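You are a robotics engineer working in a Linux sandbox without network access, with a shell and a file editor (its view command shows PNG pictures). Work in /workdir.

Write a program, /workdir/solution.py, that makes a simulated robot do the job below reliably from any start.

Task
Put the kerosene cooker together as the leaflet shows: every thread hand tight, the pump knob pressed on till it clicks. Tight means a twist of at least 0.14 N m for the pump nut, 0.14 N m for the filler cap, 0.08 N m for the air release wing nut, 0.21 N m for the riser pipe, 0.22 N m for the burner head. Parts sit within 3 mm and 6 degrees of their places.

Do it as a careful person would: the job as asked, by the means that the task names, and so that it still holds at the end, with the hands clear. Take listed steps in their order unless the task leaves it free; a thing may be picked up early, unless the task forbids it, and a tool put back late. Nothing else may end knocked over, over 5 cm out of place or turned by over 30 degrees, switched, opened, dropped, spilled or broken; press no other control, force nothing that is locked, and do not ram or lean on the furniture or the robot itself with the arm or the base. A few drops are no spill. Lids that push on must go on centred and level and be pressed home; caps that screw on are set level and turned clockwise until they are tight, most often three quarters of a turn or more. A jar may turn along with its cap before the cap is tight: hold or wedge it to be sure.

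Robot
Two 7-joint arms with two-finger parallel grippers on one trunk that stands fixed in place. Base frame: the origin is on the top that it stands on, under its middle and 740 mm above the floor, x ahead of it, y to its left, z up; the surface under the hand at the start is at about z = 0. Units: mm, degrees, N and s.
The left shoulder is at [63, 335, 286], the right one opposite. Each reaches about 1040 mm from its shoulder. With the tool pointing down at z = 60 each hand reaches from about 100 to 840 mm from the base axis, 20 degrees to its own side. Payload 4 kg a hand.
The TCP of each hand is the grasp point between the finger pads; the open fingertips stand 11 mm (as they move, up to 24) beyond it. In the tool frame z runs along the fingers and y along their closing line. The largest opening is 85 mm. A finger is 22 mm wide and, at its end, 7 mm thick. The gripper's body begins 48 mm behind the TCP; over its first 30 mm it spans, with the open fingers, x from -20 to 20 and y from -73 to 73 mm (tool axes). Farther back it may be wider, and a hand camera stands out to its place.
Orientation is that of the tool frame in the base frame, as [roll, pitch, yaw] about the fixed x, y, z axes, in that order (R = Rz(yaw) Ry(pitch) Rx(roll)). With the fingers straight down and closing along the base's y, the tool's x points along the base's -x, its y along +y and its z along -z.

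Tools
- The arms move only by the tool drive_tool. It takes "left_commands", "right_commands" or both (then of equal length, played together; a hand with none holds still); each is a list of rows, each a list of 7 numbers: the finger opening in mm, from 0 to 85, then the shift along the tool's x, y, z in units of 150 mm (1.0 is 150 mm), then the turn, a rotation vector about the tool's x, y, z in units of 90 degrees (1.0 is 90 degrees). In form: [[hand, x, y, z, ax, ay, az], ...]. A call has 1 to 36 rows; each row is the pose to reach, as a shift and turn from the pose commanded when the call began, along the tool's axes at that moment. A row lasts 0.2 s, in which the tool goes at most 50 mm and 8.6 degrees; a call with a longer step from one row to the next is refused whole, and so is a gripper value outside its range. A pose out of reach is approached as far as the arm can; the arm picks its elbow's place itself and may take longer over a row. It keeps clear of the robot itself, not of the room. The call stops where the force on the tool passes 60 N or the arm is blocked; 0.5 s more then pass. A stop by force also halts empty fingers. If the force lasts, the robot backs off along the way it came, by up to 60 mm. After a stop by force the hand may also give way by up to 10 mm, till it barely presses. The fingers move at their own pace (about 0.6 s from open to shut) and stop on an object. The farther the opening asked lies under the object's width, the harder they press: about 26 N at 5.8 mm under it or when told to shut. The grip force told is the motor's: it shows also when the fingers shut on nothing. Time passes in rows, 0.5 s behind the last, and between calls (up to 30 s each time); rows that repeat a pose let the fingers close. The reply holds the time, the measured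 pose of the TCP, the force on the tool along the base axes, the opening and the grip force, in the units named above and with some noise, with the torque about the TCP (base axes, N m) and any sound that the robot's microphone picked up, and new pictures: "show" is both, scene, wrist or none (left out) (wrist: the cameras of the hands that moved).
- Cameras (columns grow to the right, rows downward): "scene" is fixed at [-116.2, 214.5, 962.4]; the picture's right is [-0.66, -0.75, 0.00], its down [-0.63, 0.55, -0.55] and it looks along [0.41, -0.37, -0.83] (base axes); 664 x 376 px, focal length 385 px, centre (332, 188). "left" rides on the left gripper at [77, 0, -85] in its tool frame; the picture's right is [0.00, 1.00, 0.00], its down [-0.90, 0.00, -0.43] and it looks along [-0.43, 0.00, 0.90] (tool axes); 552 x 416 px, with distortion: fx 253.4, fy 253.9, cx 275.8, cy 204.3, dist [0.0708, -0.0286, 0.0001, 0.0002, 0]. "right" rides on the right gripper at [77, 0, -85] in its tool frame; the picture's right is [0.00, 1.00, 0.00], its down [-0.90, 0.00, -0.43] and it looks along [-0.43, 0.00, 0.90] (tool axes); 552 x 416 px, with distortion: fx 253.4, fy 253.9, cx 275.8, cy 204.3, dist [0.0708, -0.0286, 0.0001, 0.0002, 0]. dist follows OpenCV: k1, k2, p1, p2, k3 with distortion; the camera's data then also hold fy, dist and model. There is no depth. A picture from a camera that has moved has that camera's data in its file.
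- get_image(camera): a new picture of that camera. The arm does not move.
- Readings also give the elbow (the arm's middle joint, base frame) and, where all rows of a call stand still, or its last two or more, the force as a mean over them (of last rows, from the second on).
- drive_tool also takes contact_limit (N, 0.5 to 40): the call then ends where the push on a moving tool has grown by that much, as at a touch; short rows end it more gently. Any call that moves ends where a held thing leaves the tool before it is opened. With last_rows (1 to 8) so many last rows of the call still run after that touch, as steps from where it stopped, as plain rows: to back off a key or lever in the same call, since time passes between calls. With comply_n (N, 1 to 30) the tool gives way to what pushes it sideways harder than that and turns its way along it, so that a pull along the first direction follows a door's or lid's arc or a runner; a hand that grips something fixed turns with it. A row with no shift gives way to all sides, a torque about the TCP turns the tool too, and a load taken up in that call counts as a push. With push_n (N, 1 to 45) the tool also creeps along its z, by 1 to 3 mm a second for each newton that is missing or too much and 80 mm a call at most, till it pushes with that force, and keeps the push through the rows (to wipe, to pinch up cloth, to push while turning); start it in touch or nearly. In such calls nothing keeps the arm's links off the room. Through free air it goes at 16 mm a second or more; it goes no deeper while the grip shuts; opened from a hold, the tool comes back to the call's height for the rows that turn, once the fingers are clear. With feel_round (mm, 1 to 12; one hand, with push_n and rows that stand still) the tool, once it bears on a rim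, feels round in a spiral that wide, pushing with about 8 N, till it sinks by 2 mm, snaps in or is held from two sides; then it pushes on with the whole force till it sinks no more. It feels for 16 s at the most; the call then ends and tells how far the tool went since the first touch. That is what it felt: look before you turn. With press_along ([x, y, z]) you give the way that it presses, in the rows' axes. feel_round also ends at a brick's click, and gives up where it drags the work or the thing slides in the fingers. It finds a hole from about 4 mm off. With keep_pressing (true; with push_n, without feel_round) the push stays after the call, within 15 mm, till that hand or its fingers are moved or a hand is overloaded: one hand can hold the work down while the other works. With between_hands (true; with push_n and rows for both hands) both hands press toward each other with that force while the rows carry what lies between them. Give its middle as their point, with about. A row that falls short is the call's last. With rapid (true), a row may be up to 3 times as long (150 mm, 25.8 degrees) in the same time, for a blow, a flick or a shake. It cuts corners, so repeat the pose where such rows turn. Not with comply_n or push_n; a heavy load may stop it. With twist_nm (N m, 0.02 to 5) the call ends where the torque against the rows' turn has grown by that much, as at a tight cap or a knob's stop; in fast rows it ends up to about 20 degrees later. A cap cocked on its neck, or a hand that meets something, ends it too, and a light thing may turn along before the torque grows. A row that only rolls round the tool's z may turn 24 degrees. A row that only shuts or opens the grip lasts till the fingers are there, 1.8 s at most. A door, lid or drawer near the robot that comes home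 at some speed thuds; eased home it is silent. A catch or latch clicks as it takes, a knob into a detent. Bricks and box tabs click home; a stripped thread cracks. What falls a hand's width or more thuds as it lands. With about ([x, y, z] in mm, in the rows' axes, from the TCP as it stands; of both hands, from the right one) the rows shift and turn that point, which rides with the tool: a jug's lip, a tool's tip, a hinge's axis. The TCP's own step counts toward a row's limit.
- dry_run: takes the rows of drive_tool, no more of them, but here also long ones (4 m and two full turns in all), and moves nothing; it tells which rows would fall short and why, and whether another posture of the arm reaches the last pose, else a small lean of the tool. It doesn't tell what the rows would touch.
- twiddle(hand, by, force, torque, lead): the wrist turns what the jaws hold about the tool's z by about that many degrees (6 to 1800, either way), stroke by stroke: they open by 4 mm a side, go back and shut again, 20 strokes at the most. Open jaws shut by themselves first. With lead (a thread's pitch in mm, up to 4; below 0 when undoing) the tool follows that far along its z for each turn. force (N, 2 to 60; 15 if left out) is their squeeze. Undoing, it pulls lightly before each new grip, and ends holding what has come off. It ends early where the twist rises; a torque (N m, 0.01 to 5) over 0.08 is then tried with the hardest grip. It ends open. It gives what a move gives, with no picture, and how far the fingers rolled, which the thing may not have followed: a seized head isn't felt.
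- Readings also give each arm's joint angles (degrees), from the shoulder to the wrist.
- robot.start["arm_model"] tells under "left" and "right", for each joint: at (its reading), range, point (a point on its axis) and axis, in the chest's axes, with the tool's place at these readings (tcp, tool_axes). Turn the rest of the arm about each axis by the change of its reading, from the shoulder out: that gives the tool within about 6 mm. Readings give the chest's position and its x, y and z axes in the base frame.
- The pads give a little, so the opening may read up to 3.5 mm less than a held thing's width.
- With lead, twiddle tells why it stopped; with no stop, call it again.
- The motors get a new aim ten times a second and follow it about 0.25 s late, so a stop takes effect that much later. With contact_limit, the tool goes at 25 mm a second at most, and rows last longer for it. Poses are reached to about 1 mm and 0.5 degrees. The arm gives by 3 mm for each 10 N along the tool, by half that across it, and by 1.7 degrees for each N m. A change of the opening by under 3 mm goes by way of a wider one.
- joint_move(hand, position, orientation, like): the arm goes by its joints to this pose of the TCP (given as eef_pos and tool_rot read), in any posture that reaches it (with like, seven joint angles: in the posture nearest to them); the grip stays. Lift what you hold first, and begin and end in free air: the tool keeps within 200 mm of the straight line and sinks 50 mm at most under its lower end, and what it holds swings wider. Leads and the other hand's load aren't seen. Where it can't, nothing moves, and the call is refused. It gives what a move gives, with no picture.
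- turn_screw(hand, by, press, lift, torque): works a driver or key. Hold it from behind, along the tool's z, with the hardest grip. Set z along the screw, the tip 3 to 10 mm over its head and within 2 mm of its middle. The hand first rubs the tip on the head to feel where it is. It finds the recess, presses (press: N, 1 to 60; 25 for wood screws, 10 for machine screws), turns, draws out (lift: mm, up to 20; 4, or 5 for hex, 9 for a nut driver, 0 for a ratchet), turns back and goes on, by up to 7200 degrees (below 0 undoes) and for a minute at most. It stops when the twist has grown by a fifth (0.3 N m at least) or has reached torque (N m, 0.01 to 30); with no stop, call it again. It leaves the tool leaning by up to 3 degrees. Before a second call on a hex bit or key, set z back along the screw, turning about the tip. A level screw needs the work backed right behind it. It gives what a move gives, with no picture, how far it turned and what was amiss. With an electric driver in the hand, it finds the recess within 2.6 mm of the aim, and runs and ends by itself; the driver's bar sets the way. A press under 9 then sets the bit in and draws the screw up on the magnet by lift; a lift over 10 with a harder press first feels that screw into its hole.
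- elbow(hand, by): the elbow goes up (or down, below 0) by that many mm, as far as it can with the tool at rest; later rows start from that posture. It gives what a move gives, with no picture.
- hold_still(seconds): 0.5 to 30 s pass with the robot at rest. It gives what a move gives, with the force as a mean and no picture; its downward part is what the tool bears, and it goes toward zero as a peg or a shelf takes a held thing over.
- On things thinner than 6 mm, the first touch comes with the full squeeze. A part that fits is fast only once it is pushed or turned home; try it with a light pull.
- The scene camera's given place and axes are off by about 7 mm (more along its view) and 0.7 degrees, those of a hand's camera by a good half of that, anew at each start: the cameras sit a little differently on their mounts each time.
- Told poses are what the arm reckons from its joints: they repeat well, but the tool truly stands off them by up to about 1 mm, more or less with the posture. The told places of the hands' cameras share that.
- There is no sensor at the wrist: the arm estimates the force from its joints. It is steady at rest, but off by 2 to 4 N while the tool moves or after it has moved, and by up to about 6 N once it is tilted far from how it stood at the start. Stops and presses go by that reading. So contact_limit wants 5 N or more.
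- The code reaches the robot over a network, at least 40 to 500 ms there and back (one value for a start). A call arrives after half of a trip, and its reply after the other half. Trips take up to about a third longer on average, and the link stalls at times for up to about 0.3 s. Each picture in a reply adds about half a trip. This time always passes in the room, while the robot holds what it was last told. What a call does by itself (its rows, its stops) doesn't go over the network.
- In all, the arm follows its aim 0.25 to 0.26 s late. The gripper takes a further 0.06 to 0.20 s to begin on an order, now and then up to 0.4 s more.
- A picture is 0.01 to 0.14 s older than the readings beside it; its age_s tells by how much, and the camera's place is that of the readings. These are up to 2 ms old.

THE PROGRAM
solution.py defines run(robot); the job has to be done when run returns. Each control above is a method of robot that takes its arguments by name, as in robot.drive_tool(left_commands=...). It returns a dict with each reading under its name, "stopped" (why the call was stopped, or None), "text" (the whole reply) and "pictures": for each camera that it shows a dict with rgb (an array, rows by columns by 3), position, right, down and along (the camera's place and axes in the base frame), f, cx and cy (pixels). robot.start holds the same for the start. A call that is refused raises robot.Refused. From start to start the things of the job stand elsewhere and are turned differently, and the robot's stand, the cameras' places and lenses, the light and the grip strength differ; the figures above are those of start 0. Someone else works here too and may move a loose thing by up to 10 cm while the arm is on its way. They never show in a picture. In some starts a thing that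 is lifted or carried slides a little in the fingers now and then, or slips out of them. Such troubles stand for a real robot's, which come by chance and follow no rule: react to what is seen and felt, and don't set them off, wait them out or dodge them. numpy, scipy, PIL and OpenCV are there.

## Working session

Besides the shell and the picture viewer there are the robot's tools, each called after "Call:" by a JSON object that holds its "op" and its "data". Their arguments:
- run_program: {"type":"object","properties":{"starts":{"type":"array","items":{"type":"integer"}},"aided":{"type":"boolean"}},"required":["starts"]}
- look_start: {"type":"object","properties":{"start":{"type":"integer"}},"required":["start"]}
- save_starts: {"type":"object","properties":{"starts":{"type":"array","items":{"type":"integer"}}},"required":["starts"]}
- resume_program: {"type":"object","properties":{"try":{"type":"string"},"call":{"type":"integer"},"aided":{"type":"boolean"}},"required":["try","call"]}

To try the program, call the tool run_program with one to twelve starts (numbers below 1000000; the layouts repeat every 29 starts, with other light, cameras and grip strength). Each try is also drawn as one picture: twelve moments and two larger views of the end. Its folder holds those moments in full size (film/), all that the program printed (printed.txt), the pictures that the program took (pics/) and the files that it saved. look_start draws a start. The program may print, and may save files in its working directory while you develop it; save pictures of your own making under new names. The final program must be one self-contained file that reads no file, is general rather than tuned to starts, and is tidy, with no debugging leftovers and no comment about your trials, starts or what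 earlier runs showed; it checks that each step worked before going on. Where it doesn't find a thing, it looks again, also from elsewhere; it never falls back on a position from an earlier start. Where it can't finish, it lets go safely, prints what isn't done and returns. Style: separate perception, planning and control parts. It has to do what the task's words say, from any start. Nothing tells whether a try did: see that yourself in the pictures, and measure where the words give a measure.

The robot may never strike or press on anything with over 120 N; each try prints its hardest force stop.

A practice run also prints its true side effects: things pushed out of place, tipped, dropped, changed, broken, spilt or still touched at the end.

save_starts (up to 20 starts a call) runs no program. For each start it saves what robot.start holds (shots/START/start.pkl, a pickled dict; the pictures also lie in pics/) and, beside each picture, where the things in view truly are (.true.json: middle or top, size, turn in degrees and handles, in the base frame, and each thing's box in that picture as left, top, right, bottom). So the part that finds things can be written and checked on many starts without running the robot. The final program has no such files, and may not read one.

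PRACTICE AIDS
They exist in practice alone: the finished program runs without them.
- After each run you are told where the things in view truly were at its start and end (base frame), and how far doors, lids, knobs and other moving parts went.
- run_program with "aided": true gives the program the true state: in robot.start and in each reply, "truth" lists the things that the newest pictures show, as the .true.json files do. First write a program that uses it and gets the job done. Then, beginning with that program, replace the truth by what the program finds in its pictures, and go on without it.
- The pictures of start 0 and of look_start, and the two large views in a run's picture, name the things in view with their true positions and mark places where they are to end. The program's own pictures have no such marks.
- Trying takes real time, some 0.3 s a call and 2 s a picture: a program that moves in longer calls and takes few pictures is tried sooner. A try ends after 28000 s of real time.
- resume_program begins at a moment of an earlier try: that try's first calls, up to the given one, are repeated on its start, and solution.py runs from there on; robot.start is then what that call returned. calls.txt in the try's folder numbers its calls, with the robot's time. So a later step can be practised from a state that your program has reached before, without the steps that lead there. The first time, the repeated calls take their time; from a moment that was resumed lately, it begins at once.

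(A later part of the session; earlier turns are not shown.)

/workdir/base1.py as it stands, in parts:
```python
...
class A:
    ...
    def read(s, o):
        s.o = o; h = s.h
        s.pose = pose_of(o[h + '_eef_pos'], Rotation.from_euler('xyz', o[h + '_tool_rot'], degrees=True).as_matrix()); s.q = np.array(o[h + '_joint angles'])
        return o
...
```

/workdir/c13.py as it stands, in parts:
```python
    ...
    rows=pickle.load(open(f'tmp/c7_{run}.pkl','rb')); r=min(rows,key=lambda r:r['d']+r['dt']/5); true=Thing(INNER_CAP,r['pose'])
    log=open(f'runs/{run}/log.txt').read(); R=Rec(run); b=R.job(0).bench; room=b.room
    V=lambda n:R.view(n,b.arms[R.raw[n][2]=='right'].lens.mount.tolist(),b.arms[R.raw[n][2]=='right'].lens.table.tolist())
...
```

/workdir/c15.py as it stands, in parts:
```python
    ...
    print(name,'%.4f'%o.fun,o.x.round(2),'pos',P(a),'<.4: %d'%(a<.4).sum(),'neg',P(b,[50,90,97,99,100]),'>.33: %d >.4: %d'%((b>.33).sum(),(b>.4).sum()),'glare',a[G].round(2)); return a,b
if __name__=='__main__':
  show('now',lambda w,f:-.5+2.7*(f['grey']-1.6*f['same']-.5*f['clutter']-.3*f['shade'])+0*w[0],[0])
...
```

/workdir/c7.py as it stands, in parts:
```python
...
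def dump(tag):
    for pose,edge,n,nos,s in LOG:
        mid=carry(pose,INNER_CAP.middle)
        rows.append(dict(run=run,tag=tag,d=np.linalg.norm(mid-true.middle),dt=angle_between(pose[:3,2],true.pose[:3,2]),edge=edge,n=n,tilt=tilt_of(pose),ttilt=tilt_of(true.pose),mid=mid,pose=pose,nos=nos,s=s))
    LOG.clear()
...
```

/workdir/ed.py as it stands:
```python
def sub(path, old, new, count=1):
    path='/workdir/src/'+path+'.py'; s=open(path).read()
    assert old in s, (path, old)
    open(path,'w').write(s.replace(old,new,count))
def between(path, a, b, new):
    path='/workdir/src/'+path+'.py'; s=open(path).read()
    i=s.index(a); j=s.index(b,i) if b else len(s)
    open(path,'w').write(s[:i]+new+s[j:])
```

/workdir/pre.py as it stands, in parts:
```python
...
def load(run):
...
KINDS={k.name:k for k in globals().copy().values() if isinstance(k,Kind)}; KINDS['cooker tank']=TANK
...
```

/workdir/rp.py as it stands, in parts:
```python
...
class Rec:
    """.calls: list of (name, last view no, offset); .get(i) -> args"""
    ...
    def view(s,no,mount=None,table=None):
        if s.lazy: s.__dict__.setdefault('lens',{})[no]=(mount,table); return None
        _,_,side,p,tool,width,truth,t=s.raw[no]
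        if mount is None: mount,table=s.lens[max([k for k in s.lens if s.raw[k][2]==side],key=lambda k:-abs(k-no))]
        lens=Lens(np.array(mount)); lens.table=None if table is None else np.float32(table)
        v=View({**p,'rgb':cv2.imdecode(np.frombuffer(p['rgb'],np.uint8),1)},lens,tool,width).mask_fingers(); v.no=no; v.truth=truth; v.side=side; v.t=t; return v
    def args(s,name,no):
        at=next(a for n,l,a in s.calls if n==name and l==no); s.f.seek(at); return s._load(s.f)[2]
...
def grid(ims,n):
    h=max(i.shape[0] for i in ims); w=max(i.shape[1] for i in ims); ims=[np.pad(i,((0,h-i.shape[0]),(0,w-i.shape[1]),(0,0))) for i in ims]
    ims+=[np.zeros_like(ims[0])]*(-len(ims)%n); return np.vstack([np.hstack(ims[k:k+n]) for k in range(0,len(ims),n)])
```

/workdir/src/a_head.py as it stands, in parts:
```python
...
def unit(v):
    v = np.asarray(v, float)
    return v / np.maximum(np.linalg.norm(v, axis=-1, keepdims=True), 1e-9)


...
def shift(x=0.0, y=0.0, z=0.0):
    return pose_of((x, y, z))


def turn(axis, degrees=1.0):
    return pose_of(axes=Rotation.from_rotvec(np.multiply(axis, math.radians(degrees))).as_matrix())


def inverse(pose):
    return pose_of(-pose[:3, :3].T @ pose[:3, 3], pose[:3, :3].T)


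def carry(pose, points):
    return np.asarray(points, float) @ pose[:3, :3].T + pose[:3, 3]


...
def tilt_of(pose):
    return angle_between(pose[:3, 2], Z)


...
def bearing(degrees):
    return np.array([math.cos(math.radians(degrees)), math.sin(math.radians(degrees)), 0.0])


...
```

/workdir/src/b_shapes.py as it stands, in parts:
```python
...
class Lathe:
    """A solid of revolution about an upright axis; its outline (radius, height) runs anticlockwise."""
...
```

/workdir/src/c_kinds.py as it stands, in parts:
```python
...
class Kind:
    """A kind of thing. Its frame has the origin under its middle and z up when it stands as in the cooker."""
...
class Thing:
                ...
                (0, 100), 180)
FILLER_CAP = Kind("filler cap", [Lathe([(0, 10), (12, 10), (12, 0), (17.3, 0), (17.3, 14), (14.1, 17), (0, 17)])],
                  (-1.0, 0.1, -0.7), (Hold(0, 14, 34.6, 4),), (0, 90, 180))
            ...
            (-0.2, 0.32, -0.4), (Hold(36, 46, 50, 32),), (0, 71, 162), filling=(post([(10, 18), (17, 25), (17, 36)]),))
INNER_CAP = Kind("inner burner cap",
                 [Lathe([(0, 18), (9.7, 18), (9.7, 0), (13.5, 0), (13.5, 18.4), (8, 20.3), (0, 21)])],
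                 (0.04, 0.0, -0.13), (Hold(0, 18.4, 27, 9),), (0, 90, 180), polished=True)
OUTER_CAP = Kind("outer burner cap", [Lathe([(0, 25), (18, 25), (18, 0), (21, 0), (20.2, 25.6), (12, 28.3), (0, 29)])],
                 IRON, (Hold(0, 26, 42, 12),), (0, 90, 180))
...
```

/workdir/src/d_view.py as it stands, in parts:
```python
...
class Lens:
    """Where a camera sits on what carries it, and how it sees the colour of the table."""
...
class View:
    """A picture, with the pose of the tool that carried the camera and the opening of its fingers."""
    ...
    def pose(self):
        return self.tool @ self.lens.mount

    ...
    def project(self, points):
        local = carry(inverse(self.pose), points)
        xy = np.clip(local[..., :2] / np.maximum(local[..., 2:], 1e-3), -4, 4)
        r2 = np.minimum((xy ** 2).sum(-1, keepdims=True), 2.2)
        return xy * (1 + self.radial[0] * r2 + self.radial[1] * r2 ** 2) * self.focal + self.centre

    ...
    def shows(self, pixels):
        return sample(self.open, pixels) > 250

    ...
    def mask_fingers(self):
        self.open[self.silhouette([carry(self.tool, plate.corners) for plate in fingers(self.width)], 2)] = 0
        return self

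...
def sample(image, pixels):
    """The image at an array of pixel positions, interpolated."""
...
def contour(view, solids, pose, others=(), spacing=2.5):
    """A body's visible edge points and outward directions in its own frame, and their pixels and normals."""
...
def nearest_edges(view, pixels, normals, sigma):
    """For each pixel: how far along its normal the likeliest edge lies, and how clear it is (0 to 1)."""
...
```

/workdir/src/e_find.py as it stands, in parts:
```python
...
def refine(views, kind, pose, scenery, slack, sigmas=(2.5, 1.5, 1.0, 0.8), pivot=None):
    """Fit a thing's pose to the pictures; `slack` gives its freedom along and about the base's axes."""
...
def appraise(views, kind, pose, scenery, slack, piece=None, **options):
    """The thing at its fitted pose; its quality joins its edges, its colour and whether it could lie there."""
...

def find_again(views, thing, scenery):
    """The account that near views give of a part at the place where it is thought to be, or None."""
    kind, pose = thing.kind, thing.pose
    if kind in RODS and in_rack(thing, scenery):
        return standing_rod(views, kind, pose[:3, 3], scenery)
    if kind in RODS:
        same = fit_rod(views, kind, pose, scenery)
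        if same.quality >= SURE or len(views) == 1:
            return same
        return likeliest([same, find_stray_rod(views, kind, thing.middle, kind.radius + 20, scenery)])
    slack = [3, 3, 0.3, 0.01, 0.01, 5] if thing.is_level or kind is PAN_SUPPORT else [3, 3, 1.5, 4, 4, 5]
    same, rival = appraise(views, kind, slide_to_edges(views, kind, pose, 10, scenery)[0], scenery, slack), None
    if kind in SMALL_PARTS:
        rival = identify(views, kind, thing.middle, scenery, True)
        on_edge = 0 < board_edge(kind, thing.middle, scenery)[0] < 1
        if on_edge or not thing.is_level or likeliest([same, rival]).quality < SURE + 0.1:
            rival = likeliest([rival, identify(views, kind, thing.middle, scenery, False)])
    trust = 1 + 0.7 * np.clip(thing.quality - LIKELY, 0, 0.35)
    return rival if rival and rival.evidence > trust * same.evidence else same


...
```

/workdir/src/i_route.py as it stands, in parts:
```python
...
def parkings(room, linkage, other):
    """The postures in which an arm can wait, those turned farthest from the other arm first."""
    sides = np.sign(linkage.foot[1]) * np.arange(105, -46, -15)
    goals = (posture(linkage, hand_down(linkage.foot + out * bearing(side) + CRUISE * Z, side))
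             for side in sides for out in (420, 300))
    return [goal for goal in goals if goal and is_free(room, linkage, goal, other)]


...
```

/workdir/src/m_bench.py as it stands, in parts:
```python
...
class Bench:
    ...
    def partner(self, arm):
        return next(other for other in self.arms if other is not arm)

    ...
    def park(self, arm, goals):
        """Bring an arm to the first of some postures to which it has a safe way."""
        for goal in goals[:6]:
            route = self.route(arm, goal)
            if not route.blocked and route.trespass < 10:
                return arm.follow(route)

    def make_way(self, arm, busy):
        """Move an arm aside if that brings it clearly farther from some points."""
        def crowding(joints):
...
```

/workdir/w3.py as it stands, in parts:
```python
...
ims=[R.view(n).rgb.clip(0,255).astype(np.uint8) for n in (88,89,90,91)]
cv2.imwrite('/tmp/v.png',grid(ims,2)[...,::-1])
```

```bash
cd /workdir; cat > w6.py <<'E'
exec(open('rp.py').read())
R=Rec('028_start119'); ims=[]
def crop(v,p,r=30):
    c=v.project(p[None])[0]; s=r*v.focal[0]/np.linalg.norm(v.eye-p); M=np.float32([[100/s,0,100-c[0]*100/s],[0,100/s,100-c[1]*100/s]])
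    return cv2.warpAffine(v.rgb,M,(200,200),flags=cv2.INTER_CUBIC).clip(0,255).astype(np.uint8)[...,::-1].copy()
def flip(pose,kind=INNER_CAP): return pose@shift(*kind.middle)@turn(X,180)@shift(*-kind.middle)
for no in (77,78,80,81,83,84,94,95,107,108,110,111,122,123,125,126,128,129):
    vs,t,sc=R.args('find_again',no); r=find_again(vs,t,sc); v=vs[-1]; im=crop(v,r.middle)
    slack=[3,3,.3,.01,.01,5] if r.is_level else [3,3,1.5,4,4,5]
    f=appraise(vs,INNER_CAP,flip(r.pose),sc,slack)
    s=f'{no} t{tilt_of(r.pose):.0f} q{r.quality:.2f} n{r.edges}'; s2=f'flip q{f.quality:.2f} n{f.edges}'; print(s,s2)
    cv2.putText(im,s,(2,12),0,.45,(0,255,255),1); cv2.putText(im,s2,(2,194),0,.45,(0,255,255),1); ims.append(im)
cv2.imwrite('/tmp/v.png',grid(ims,6))
E
python w6.py; sed -n '/^class Lathe/,/^class Plate/p' src/b_shapes.py
```

```text
77 t89 q0.51 n290 flip q0.40 n244
78 t92 q0.53 n383 flip q0.44 n382
80 t90 q0.57 n63 flip q0.46 n101
81 t91 q0.66 n148 flip q0.52 n245
83 t0 q0.71 n63 flip q0.72 n107
84 t0 q0.63 n151 flip q0.66 n255
94 t0 q0.74 n63 flip q0.74 n107
95 t0 q0.71 n151 flip q0.71 n255
107 t180 q0.61 n97 flip q0.19 n68
108 t180 q0.65 n232 flip q0.25 n162
110 t180 q0.61 n102 flip q0.52 n66
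111 t180 q0.63 n254 flip q0.59 n156
122 t180 q0.66 n226 flip q0.46 n137
123 t180 q0.64 n377 flip q0.40 n230
125 t180 q0.80 n107 flip q0.77 n65
126 t180 q0.79 n261 flip q0.77 n153
128 t89 q0.49 n68 flip q0.06 n106
129 t89 q0.59 n165 flip q0.14 n255
class Lathe:
    """A solid of revolution about an upright axis; its outline (radius, height) runs anticlockwise."""

    def __init__(self, outline, at=(0, 0)):
        self.at = np.array([*at, 0.0])
        self.a = np.array(outline, float)
        self.b = np.roll(self.a, -1, axis=0)
        self.normal = unit((self.b - self.a)[:, ::-1] * [1, -1])
        self.faces = np.flatnonzero(self.a[:, 0] + self.b[:, 0] > 0)

    def _points(self, radius, angle, height):
        return np.stack(np.broadcast_arrays(radius * np.cos(angle), radius * np.sin(angle), height), -1)

    def edges(self, eye, spacing):
        """Points, tangents and outward directions of the creases and outlines that may show from the eye."""
        eye = eye - self.at
        away, facing = max(math.hypot(eye[0], eye[1]), 1e-6), math.atan2(eye[1], eye[0])
        found = []
        for k in self.faces:
            (r, z), n, before = self.a[k], self.normal[k], self.normal[k - 1]
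            if r > 0:
                count = max(8, int(2 * math.pi * r / spacing))
                angle = np.arange(count) * 2 * math.pi / count
                sight = np.c_[away * np.cos(angle - facing) - r, np.full(count, eye[2] - z)]
                front, front_before = sight @ n > 0, sight @ before > 0
                angle = angle[front | front_before if n @ before < 0.87 else front != front_before]
                out = unit(n + before)
                found.append((self._points(r, angle, z), self._points(1, angle + math.pi / 2, 0),
                              self._points(out[0], angle, out[1])))
            if n[0] > 0.05:
                cosine = (n[0] * r - n[1] * (eye[2] - z)) / (n[0] * away)
                if abs(cosine) < 1:
                    run = self.b[k] - self.a[k]
                    count = max(1, round(math.hypot(*run) / spacing))
                    along = np.tile(self.a[k] + np.outer((np.arange(count) + 0.5) / count, run), (2, 1))
                    angle = facing + np.repeat([-1, 1], count) * math.acos(cosine)
                    found.append((self._points(along[:, 0], angle, along[:, 1]),
                                  self._points(run[0], angle, run[1]), self._points(n[0], angle, n[1])))
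        points, tangents, outward = map(np.concatenate, zip(*found))
        return points + self.at, unit(tangents), outward

    def skin(self, spacing):
        """Points spread evenly over the surface, with their normals."""
        found = []
        for k in self.faces:
            run = self.b[k] - self.a[k]
            rings = max(1, round(math.hypot(*run) / spacing))
            for r, z in self.a[k] + np.outer((np.arange(rings) + 0.5) / rings, run):
                count = max(3, int(2 * math.pi * r / spacing))
                angle = np.arange(count) * 2 * math.pi / count
                found.append((self._points(r, angle, z), self._points(self.normal[k, 0], angle, self.normal[k, 1])))
        points, normals = map(np.concatenate, zip(*found))
        return points + self.at, normals

    def hides(self, points, eye):
        """Which of the points lie behind this solid."""
        p, d = points - self.at, eye - points
        qa, qb, qc = [(u[:, :2] * v[:, :2]).sum(1, keepdims=True) for u, v in ((d, d), (p, d), (p, p))]
        (r0, z0), (r1, z1) = self.a[self.faces].T, self.b[self.faces].T
        pz, dz, flat = p[:, 2:], d[:, 2:], z0 == z1
        with np.errstate(all="ignore"):
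            t = (z0[flat] - pz) / dz
            radius = np.sqrt(qa * t * t + 2 * qb * t + qc)
            hit = ((t > 0) & (t < 1) & ((radius - r0[flat]) * (radius - r1[flat]) <= 0)).any(1)
            r0, z0, r1, z1 = r0[~flat], z0[~flat], r1[~flat], z1[~flat]
            slope = (r1 - r0) / (z1 - z0)
            u, v = r0 + slope * (pz - z0), slope * dz
            a, b, c = qa - v * v, qb - u * v, qc - u * u
            root = np.sqrt(b * b - a * c)
            for t in ((-b - root) / a, (-b + root) / a):
                z = pz + t * dz
                hit |= ((t > 0) & (t < 1) & ((z - z0) * (z - z1) <= 0)).any(1)
        return hit


class Plate:
```

View /tmp/v.png

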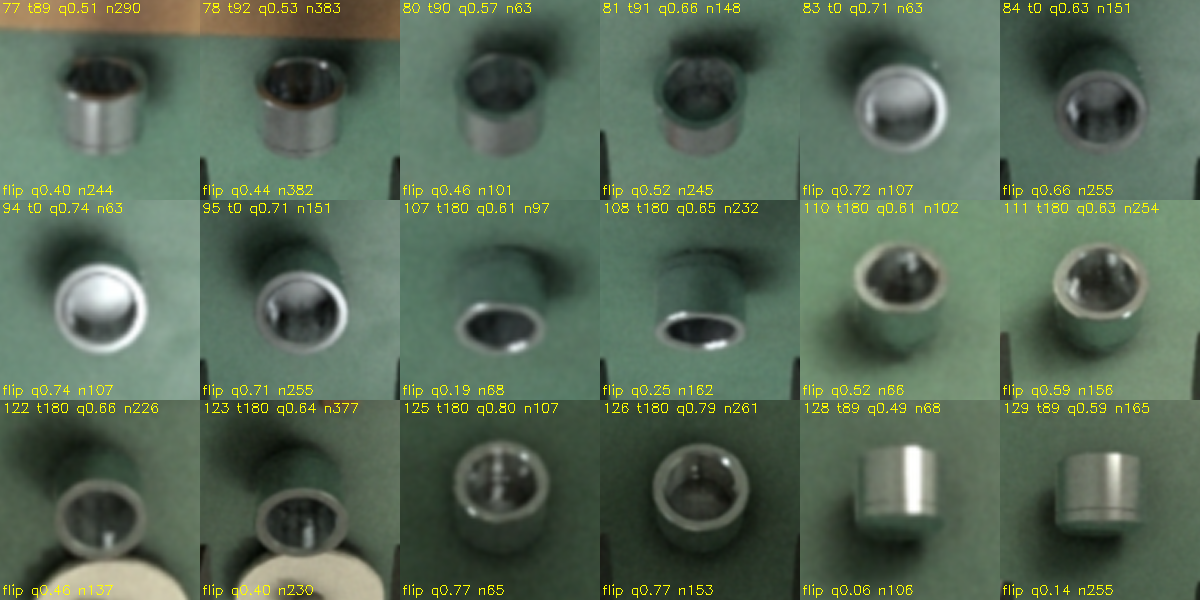

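```bash
cd /workdir; cat > c17.py <<'E'
exec(open('rp.py').read())
import sys,glob,re,os
def crop(v,p,r=30,n=60):
    c=v.project(p[None])[0]; s=r*v.focal[0]/np.linalg.norm(v.eye-p); M=np.float32([[n/s,0,n-c[0]*n/s],[0,n/s,n-c[1]*n/s]])
    return cv2.warpAffine(v.rgb,M,(2*n,2*n),flags=cv2.INTER_CUBIC).clip(0,255).astype(np.uint8)[...,::-1].copy()
out=[]
for run in sys.argv[2:]:
  try:
    log=open(f'runs/{run}/log.txt').read()
    hits=re.findall(r'find_again v(\d+) (urner cap|iller cap| pump nut|pump nut) q(\S+) n\d+ \[[^\]]*\] t(\S+)',log)
    hits=[h for h in hits if float(h[2])>0.33 and (h[1]=='urner cap' or float(h[3])>45)]
    R=Rec(run)
    for no in sorted({int(h[0]) for h in hits}):
        vs,t,sc=R.args('find_again',no); r=find_again(vs,t,sc)
        if r.quality<0.33: continue
        v=vs[-1]; side=R.raw[no][2]
        out.append(dict(run=run,no=no,kind=r.kind.name,pose=r.pose,q=r.quality,im=crop(v,r.middle,1.6*r.kind.radius),raw=R.raw[no],mount=v.lens.mount,table=v.lens.table,nv=len(vs)))
  except Exception as e: print(run,'ERR',repr(e)[:100])
pickle.dump(out,open(f'tmp/c17_{sys.argv[1]}.pkl','wb')); print(len(out))
E
(time python c17.py a $(ls runs | grep -E '^(024|028)_') ) > c17a.log 2>&1 &
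time python c17.py b $(ls runs | grep -E '^(025)_') 019_start3 019_start7 020_start16 020_start17 020_start7 022_start36 022_start32; wait; cat c17a.log
```

```text
125
137

real	1m48.241s
user	1m36.016s
sys	0m2.352s
real	2m39.409s
user	4m1.200s
sys	0m4.253s
```

```bash
cd /workdir; cat > c18.py <<'E'
exec(open('rp.py').read())
import sys
rows=pickle.load(open('tmp/c17_a.pkl','rb'))+pickle.load(open('tmp/c17_b.pkl','rb'))
def mk(r):
    _,_,side,p,tool,width,truth,t=r['raw']; lens=Lens(r['mount']); lens.table=r['table']
    return View({**p,'rgb':cv2.imdecode(np.frombuffer(p['rgb'],np.uint8),1)},lens,tool,width).mask_fingers()
def flip(kind,pose): return pose@shift(*kind.middle)@turn(X,180)@shift(*-kind.middle)
RAD={'inner burner cap':(9.7,13.5),'outer burner cap':(18,21),'filler cap':(12,17.3),'pump nut':(11,15.9)}
def mouth(view,kind,pose):
    ri,ro=RAD[kind.name]; eye=carry(inverse(pose),view.eye); facing=-unit(eye)[2]
    ring=np.array([bearing(a) for a in range(0,360,10)])
    px,nx=(view.project(carry(pose,ri*c)) for c in (ring,ring@turn(Z,1)[:3,:3].T))
    nrm=unit(nx-px)[:,::-1]*[1,-1]; ok=view.shows(px)
    off,cl=nearest_edges(view,px,nrm,1.0)
    b=lambda r:sample(view.colour,view.project(carry(pose,r*ring)))
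    step=b(0.5*(ri+ro))-b(ri-1.5)
    return facing,(cl*np.exp(-0.5*(off/1.0)**2))[ok].mean() if ok.any() else 0,np.median(step[ok,2]) if ok.any() else 0
for r in rows:
    k=KINDS[r['kind']]; v=mk(r); a,b=mouth(v,k,r['pose']),mouth(v,k,flip(k,r['pose']))
    r['open']=a[0]>b[0]; r['m']=max(a,b)
if __name__=='__main__':
  name=sys.argv[1]; sel=[r for r in rows if r['kind'].startswith(name) and r['m'][0]>0.15]; print(len(sel)); ims=[]
  for r in sorted(sel,key=lambda r:r['m'][1]):
    im=r['im'].copy(); cv2.putText(im,f"{'OPEN' if r['open'] else 'shut'} {r['m'][1]:.2f} {r['m'][2]:.2f}",(1,10),0,.38,(0,0,255) if r['open'] else (0,255,255),1)
    cv2.putText(im,f"{r['run'][1:3]}_{r['run'][9:]} v{r['no']} f{r['m'][0]:.1f}",(1,116),0,.36,(255,255,255),1); ims.append(im)
  cv2.imwrite('/tmp/v.png',grid(ims,14))
E
python c18.py inner
```

```text
146
```

View /tmp/v.png

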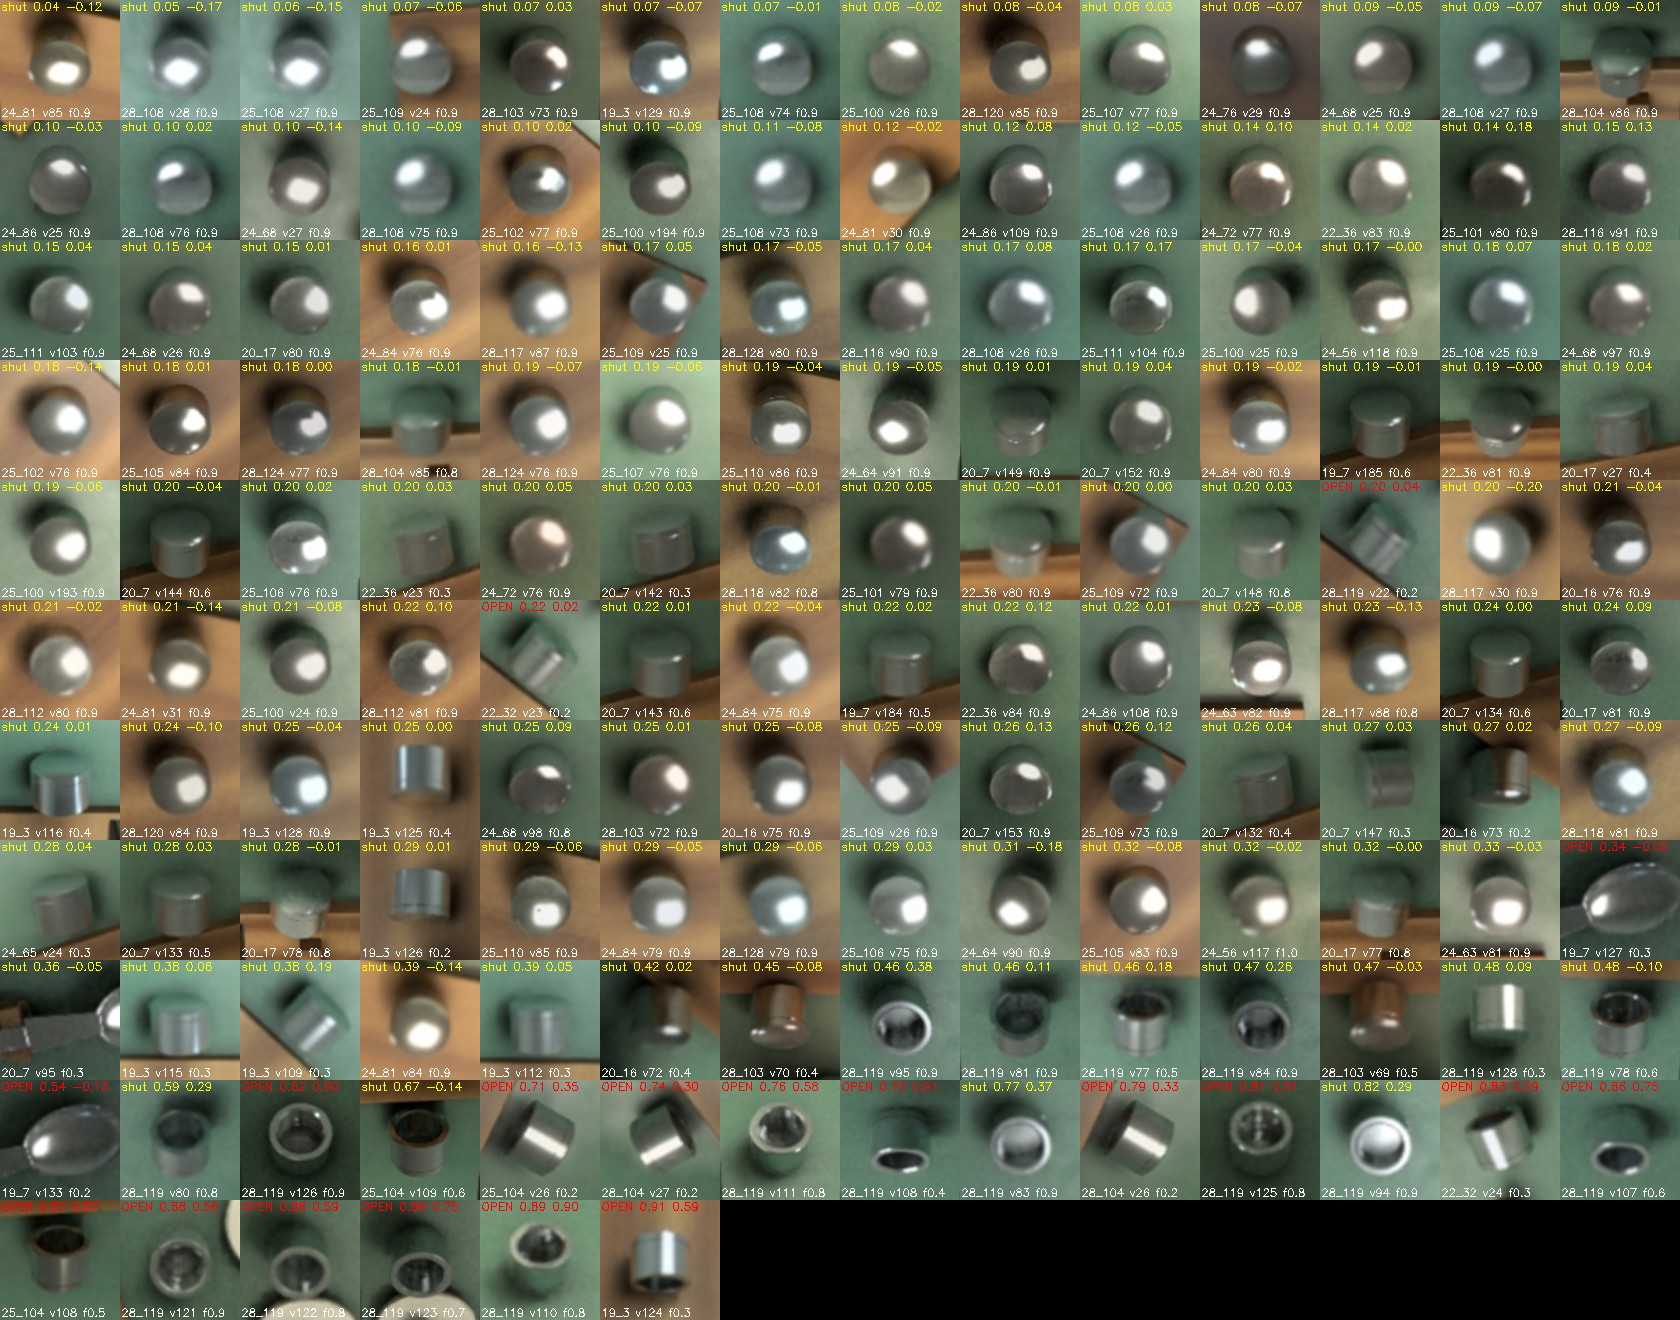

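```bash
cd /workdir; cat > c19.py <<'E'
exec(open('c18.py').read().split('for r in rows:')[0])
ims=[]
for r in rows:
    k=KINDS[r['kind']]; v=mk(r); a,b=mouth(v,k,r['pose']),mouth(v,k,flip(k,r['pose'])); r['open']=a[0]>b[0]
    p=r['pose'] if r['open'] else flip(k,r['pose']); lvl=Thing(k,p).is_level
    p=refine([v],k,p,[],[3,3,.3,.01,.01,5] if lvl else [3,3,1.5,4,4,5])[0]; r['m']=mouth(v,k,p)
for name,lo,hi in (('inner',0.33,0.72),('outer',0,1),('filler',0,1),('pump',0,1)):
  sel=[r for r in rows if r['kind'].startswith(name) and r['m'][0]>0.12 and lo<=r['m'][1]<=hi]; print(name,len(sel))
  sel=sorted(sel,key=lambda r:r['m'][1])[-56:]
  for r in sel:
    im=r['im'].copy(); cv2.putText(im,f"{'OPEN' if r['open'] else 'shut'} {r['m'][1]:.2f} {r['m'][2]:.2f}",(1,10),0,.38,(0,0,255) if r['open'] else (0,255,255),1)
    cv2.putText(im,f"{r['run'][1:3]}_{r['run'][9:]} v{r['no']} f{r['m'][0]:.1f}",(1,116),0,.36,(255,255,255),1); ims.append(im)
  ims+=[np.zeros_like(ims[0])]*(-len(ims)%14)
cv2.imwrite('/tmp/v.png',grid(ims,14))
E
python c19.py
```

```text
inner 25
outer 95
filler 0
pump 6
```

View /tmp/v.png

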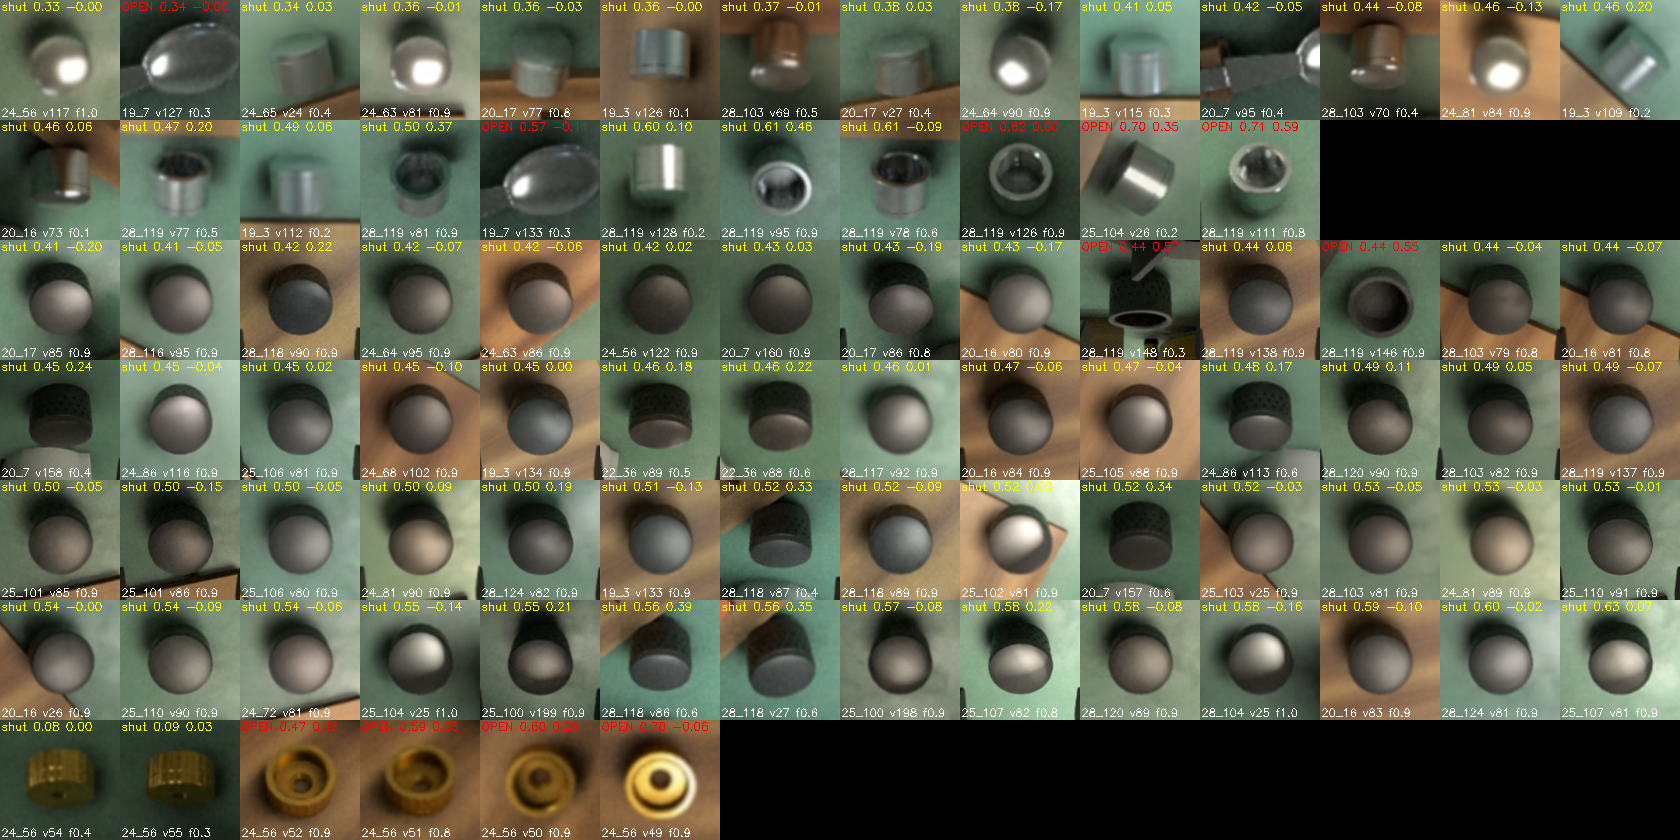

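```bash
cd /workdir; cat > c20.py <<'E'
exec(open('c18.py').read().split('for r in rows:')[0])
OPEN={('028_start119',n) for n in (77,78,80,81,83,84,94,95,107,108,110,111,121,122,123,125,126)}|{(r,n) for r in ('025_start104','028_start104') for n in (26,27,108,109)}|{('022_start32',24),('019_start3',124)}
k=INNER_CAP; data=[]
for r in rows:
    if not r['kind'].startswith('inner') or (r['run'],r['no']) in (('019_start7',127),('019_start7',133),('020_start7',95)): continue
    v=mk(r); a,b=mouth(v,k,r['pose']),mouth(v,k,flip(k,r['pose'])); 
    p=r['pose'] if a[0]>b[0] else flip(k,r['pose']); lvl=Thing(k,p).is_level
    if max(a,b)[0]>0.12: data.append((r,v,p,lvl,(r['run'],r['no']) in OPEN))
for ri in (9.7,10.2,10.5,10.8,11.1):
    kk=Kind(k.name,[Lathe([(0, 18), (ri, 18), (ri, 0), (13.5, 0), (13.5, 18.4), (8, 20.3), (0, 21)])],k.colour); RAD[k.name]=(ri,13.5)
    res=[(o,mouth(v,k,refine([v],kk,p,[],[3,3,.3,.01,.01,5] if lvl else [3,3,1.5,4,4,5])[0]),mouth(v,k,p)) for r,v,p,lvl,o in data]
    for j in (1,2):
      for o in (True,False):
        m=np.array([x[j] for x in res if x[0]==o]); f=m[:,0]>0.45
        print(ri,'fit' if j==1 else 'raw','open' if o else 'shut','front',np.percentile(m[f,1],[0,10,50,90,100]),'oblique',np.percentile(m[~f,1],[0,10,50,90,100]),'step',np.percentile(m[:,2],[0,10,50,90,100]))
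E
python c20.py
```

```text
9.7 fit open front [0.47 0.58 0.81 0.9  0.91] oblique [0.7  0.72 0.76 0.86 0.9 ] step [-0.13  0.2   0.5   0.84  0.92]
9.7 fit shut front [0.08 0.11 0.2  0.3  0.46] oblique [0.1  0.14 0.34 0.47 0.6 ] step [-0.23 -0.13 -0.01  0.07  0.2 ]
9.7 raw open front [0.46 0.46 0.76 0.88 0.89] oblique [0.71 0.73 0.77 0.87 0.91] step [-0.14  0.13  0.44  0.83  0.91]
9.7 raw shut front [0.04 0.08 0.19 0.29 0.47] oblique [0.19 0.2  0.27 0.43 0.48] step [-0.2  -0.09 -0.    0.09  0.19]
10.2 fit open front [0.43 0.63 0.75 0.83 0.95] oblique [0.61 0.64 0.75 0.83 0.88] step [-0.16  0.18  0.44  0.8   0.95]
10.2 fit shut front [0.08 0.14 0.24 0.35 0.49] oblique [0.14 0.15 0.31 0.5  0.62] step [-0.19 -0.1  -0.01  0.06  0.18]
10.2 raw open front [0.42 0.46 0.72 0.82 0.91] oblique [0.59 0.62 0.73 0.84 0.88] step [-0.09  0.12  0.39  0.76  0.93]
10.2 raw shut front [0.02 0.11 0.22 0.32 0.54] oblique [0.18 0.2  0.26 0.43 0.47] step [-0.14 -0.09  0.    0.07  0.16]
10.5 fit open front [0.43 0.53 0.68 0.79 0.9 ] oblique [0.51 0.6  0.74 0.82 0.85] step [-0.18  0.17  0.42  0.72  0.9 ]
10.5 fit shut front [0.08 0.17 0.27 0.4  0.5 ] oblique [0.16 0.18 0.31 0.51 0.62] step [-0.16 -0.09 -0.01  0.06  0.17]
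10.5 raw open front [0.39 0.45 0.6  0.72 0.87] oblique [0.46 0.55 0.72 0.8  0.83] step [-0.03  0.14  0.36  0.67  0.91]
10.5 raw shut front [0.04 0.13 0.24 0.37 0.56] oblique [0.16 0.21 0.24 0.42 0.46] step [-0.12 -0.09 -0.    0.06  0.15]
10.8 fit open front [0.37 0.47 0.64 0.78 0.8 ] oblique [0.4  0.54 0.73 0.8  0.83] step [-0.1   0.19  0.38  0.59  0.86]
10.8 fit shut front [0.09 0.19 0.29 0.44 0.54] oblique [0.19 0.24 0.31 0.52 0.61] step [-0.16 -0.08 -0.01  0.05  0.16]
10.8 raw open front [0.35 0.42 0.53 0.65 0.78] oblique [0.34 0.48 0.7  0.75 0.77] step [-0.04  0.15  0.3   0.55  0.87]
10.8 raw shut front [0.09 0.17 0.28 0.41 0.58] oblique [0.14 0.2  0.24 0.4  0.44] step [-0.12 -0.09  0.    0.06  0.14]
11.1 fit open front [0.21 0.42 0.54 0.7  0.73] oblique [0.3  0.48 0.71 0.77 0.78] step [0.04 0.21 0.3  0.48 0.8 ]
11.1 fit shut front [0.11 0.21 0.33 0.48 0.56] oblique [0.21 0.27 0.33 0.51 0.6 ] step [-0.15 -0.08 -0.01  0.05  0.15]
11.1 raw open front [0.2  0.39 0.48 0.58 0.67] oblique [0.26 0.43 0.68 0.71 0.71] step [-0.04  0.13  0.29  0.46  0.82]
11.1 raw shut front [0.14 0.21 0.32 0.46 0.58] oblique [0.13 0.19 0.26 0.39 0.43] step [-0.13 -0.08  0.01  0.06  0.15]
```

```bash
cd /workdir; cat > e.py <<'E'
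from ed import *
sub('c_kinds','''INNER_CAP = Kind("inner burner cap",
                 [Lathe([(0, 18), (9.7, 18), (9.7, 0), (13.5, 0), (13.5, 18.4), (8, 20.3), (0, 21)])],''','''BORE = 9.7
INNER_CAP = Kind("inner burner cap",
                 [Lathe([(0, 18), (BORE, 18), (BORE, 0), (13.5, 0), (13.5, 18.4), (8, 20.3), (0, 21)])],''')
sub('e_find','''def find_again(views, thing, scenery):''','''def mouth_match(view, pose):
    """How clearly a picture shows the inner cap's mouth where a pose has it; below 0 if it should, but doesn't."""
    points, _, pixels, normals = contour(view, INNER_CAP.solids, pose, spacing=1.5)
    lip, facing = np.linalg.norm(points, axis=1) < BORE + 0.1, -unit(carry(inverse(pose), view.eye))[2]
    if facing < 0.15 or lip.sum() < 15:
        return 0.0
    offset, clarity = nearest_edges(view, pixels[lip], normals[lip], 1.0)
    return np.mean(clarity * np.exp(-0.5 * offset ** 2)) + 0.25 * facing - 0.64


def right_way_round(views, cap, scenery):
    """The account of the inner cap, turned end for end if its mouth shows that; its outline hardly does."""
    flipped = cap.pose @ shift(*2 * cap.kind.middle) @ turn(X, 180)
    slack = [3, 3, 0.3, 0.01, 0.01, 5] if cap.is_level else [3, 3, 1.5, 4, 4, 5]
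    other = appraise(views, cap.kind, flipped, scenery, slack)
    lead = sum(mouth_match(view, other.pose) - mouth_match(view, cap.pose) for view in views)
    return Thing(cap.kind, other.pose, max(cap.quality, other.quality), other.edges) if lead > 0.06 else cap


def find_again(views, thing, scenery):''')
sub('e_find','''    return rival if rival and rival.evidence > trust * same.evidence else same
''','''    best = rival if rival and rival.evidence > trust * same.evidence else same
    return right_way_round(views, best, scenery) if kind is INNER_CAP else best
''')
sub('m_bench','''            route = self.route(arm, goal)
        if route.blocked or''','''            route = self.route(arm, goal)
        if route.blocked and daring:
            stops = parkings(self.room, arm.linkage, partner.linkage)
            self.park(arm, sorted(stops, key=lambda stop: abs(stop.joints[0] - arm.joints[0])))
            route = self.route(arm, goal)
        if route.blocked or''')
E
python e.py; cat > c21.py <<'E'
exec(open('rp.py').read())
import sys,re
for run in sys.argv[1:]:
    log=open(f'runs/{run}/log.txt').read(); R=Rec(run); out=[]
    for no in sorted({int(h) for h in re.findall(r'find_again v(\d+) urner cap',log)}):
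        vs,t,sc=R.args('find_again',no)
        if t.kind is not INNER_CAP: continue
        _r=right_way_round; box=[]
        def right_way_round(views,cap,sc):
            o=_r(views,cap,sc); box.append((cap,o,sum(mouth_match(v,o.pose)-mouth_match(v,o.pose@shift(0,0,21)@turn(X,180)) for v in views))); return o
        r=find_again(vs,t,sc); right_way_round=_r; c,o,m=box[0]
        out.append(f'v{no}:q{r.quality:.2f} t{tilt_of(r.pose):.0f} m{m:.2f}'+(' FLIP' if c is not o else '')+(' (was other way)' if r.pose[:3,2]@t.pose[:3,2]<-0.5 else ''))
    print(run,*out,sep=' | ',flush=True)
E
python c21.py 028_start119 028_start103 028_start104 028_start108 028_start117 028_start118 028_start128 024_start81 024_start63 024_start64 024_start68 > c21a.log & python c21.py 025_start104 019_start3 020_start17 020_start16 022_start32 022_start36 024_start56 025_start105 025_start106; wait; cat c21a.log
```

```text
025_start104 | v26:q0.65 t91 m0.12 | v27:q0.65 t88 m0.27 | v28:q0.59 t88 m0.41 | v29:q0.40 t88 m0.20 | v30:q0.49 t88 m0.31 | v31:q0.56 t88 m0.41 | v108:q0.49 t88 m0.72 (was other way) | v109:q0.63 t83 m0.25 FLIP (was other way) | v111:q0.10 t92 m0.09 | v139:q0.12 t91 m0.37 | v147:q0.61 t90 m0.00 | v148:q0.59 t91 m0.26
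019_start3 | v109:q0.35 t87 m0.19 | v112:q0.39 t88 m0.21 | v113:q0.52 t89 m0.20 | v114:q0.44 t87 m0.31 FLIP | v115:q0.57 t89 m0.18 | v116:q0.58 t90 m0.42 | v118:q0.49 t90 m0.27 | v123:q0.65 t88 m0.00 | v124:q0.59 t87 m0.34 (was other way) | v125:q0.55 t85 m0.53 | v126:q0.55 t87 m0.95 | v128:q0.60 t0 m0.15 | v129:q0.67 t0 m0.49
020_start17 | v26:q0.66 t83 m0.00 | v27:q0.63 t83 m0.35 | v28:q0.65 t83 m0.24 | v77:q0.64 t83 m0.38 | v78:q0.56 t90 m0.87 | v80:q0.52 t0 m0.25 | v81:q0.61 t0 m0.45
020_start16 | v72:q0.54 t27 m0.14 | v73:q0.58 t27 m0.47 | v75:q0.63 t0 m0.15 | v76:q0.71 t0 m0.39
022_start32 | v22:q0.56 t97 m0.00 | v23:q0.43 t91 m0.38 FLIP | v24:q0.57 t88 m0.43
022_start36 | v23:q0.44 t86 m0.38 | v24:q0.58 t87 m0.31 | v80:q0.59 t87 m0.53 | v81:q0.55 t87 m0.75 | v83:q0.49 t0 m0.26 | v84:q0.55 t0 m0.46
024_start56 | v100:q0.46 t79 m0.00 | v101:q0.43 t89 m0.34 FLIP | v102:q0.36 t91 m0.10 | v111:q0.41 t90 m0.28 | v112:q0.33 t96 m0.25 FLIP | v113:q0.34 t89 m-0.01 | v114:q0.39 t91 m0.24 | v115:q0.36 t91 m0.60 | v117:q0.46 t0 m0.09 | v118:q0.48 t0 m0.35
025_start105 | v83:q0.71 t0 m0.08 | v84:q0.80 t0 m0.32
025_start106 | v75:q0.57 t0 m0.11 | v76:q0.62 t0 m0.33
028_start119 | v21:q0.64 t96 m0.00 | v22:q0.50 t89 m0.40 FLIP | v77:q0.51 t89 m0.32 FLIP (was other way) | v78:q0.53 t88 m0.45 FLIP (was other way) | v80:q0.57 t92 m0.38 FLIP (was other way) | v81:q0.66 t90 m0.39 FLIP (was other way) | v83:q0.72 t180 m0.38 FLIP (was other way) | v84:q0.66 t180 m0.73 FLIP (was other way) | v94:q0.74 t180 m0.44 FLIP (was other way) | v95:q0.71 t180 m0.66 FLIP (was other way) | v107:q0.61 t180 m0.36 | v108:q0.65 t180 m0.56 | v110:q0.61 t180 m0.43 | v111:q0.63 t180 m0.71 | v114:q0.25 t0 m0.09 | v115:q0.20 t89 m-0.02 | v121:q0.67 t180 m0.48 | v122:q0.66 t180 m0.91 | v123:q0.64 t180 m1.34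 | v125:q0.80 t180 m0.39 | v126:q0.79 t180 m0.62 | v128:q0.49 t89 m0.11 | v129:q0.59 t89 m0.12
028_start103 | v69:q0.54 t25 m0.02 | v70:q0.56 t25 m0.11 | v72:q0.51 t0 m0.15 | v73:q0.57 t0 m0.49
028_start104 | v26:q0.65 t89 m0.18 | v27:q0.67 t88 m0.32 | v85:q0.54 t89 m0.58 | v86:q0.51 t89 m0.86 | v88:q0.46 t0 m0.23
028_start108 | v26:q0.47 t0 m0.24 | v27:q0.47 t0 m0.57 | v28:q0.49 t0 m0.93 | v75:q0.50 t0 m1.23 | v76:q0.50 t0 m1.32
028_start117 | v30:q0.61 t0 m0.20 (was other way) | v87:q0.58 t0 m0.45 | v88:q0.60 t0 m0.65
028_start118 | v81:q0.51 t0 m0.15 | v82:q0.65 t0 m0.42
028_start128 | v79:q0.48 t0 m0.12 | v80:q0.58 t0 m0.36
024_start81 | v30:q0.59 t0 m0.28 | v31:q0.59 t0 m0.53 | v84:q0.62 t0 m0.60 | v85:q0.66 t0 m0.99
024_start63 | v81:q0.57 t0 m0.07 | v82:q0.60 t0 m0.29
024_start64 | v90:q0.70 t0 m0.09 | v91:q0.76 t0 m0.34
024_start68 | v25:q0.48 t0 m0.33 (was other way) | v26:q0.52 t0 m0.58 (was other way) | v27:q0.63 t0 m0.90 (was other way) | v97:q0.63 t0 m1.15 | v98:q0.64 t0 m1.02
```

```bash
cd /workdir; cat devcfg.json; cat build.sh; cat watch.sh; ls runs | tail -5; ./build.sh trace.py; wc -l solution.py; python -c "import ast;ast.parse(open('solution.py').read())"
```

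```text
{"all":{"time":3600,"setbacks":20}}
#!/bin/bash
# usage: build.sh [extra files]
cd /workdir
cat src/a_head.py src/b_shapes.py src/c_hand.py src/c_kinds.py src/d_view.py src/e_calib.py src/e_find.py src/f_kin.py src/g_room.py src/i_route.py src/j_survey.py src/k_grasp.py src/l_arm.py src/m_bench.py src/n_job.py "$@" > solution.py
python -c "import ast;ast.parse(open('solution.py').read())" && wc -l solution.py
#!/bin/bash
# stop a batch when several tries crash
for i in $(seq 1 600); do sleep 10; n=$(grep -l Traceback /workdir/runs/$1_start*/log.txt 2>/dev/null | wc -l); if [ "$n" -ge 3 ]; then touch /workdir/STOP; exit; fi; done
028_start124
028_start125
028_start128
029_start125
030_start125
2869 solution.py
2869 solution.py
```

```bash
cd /workdir; mkdir -p old/src_031; cp src/* old/src_031; rm -f STOP; (nohup ./watch.sh 031 >/dev/null 2>&1 &)
```

```text
(no output)
```

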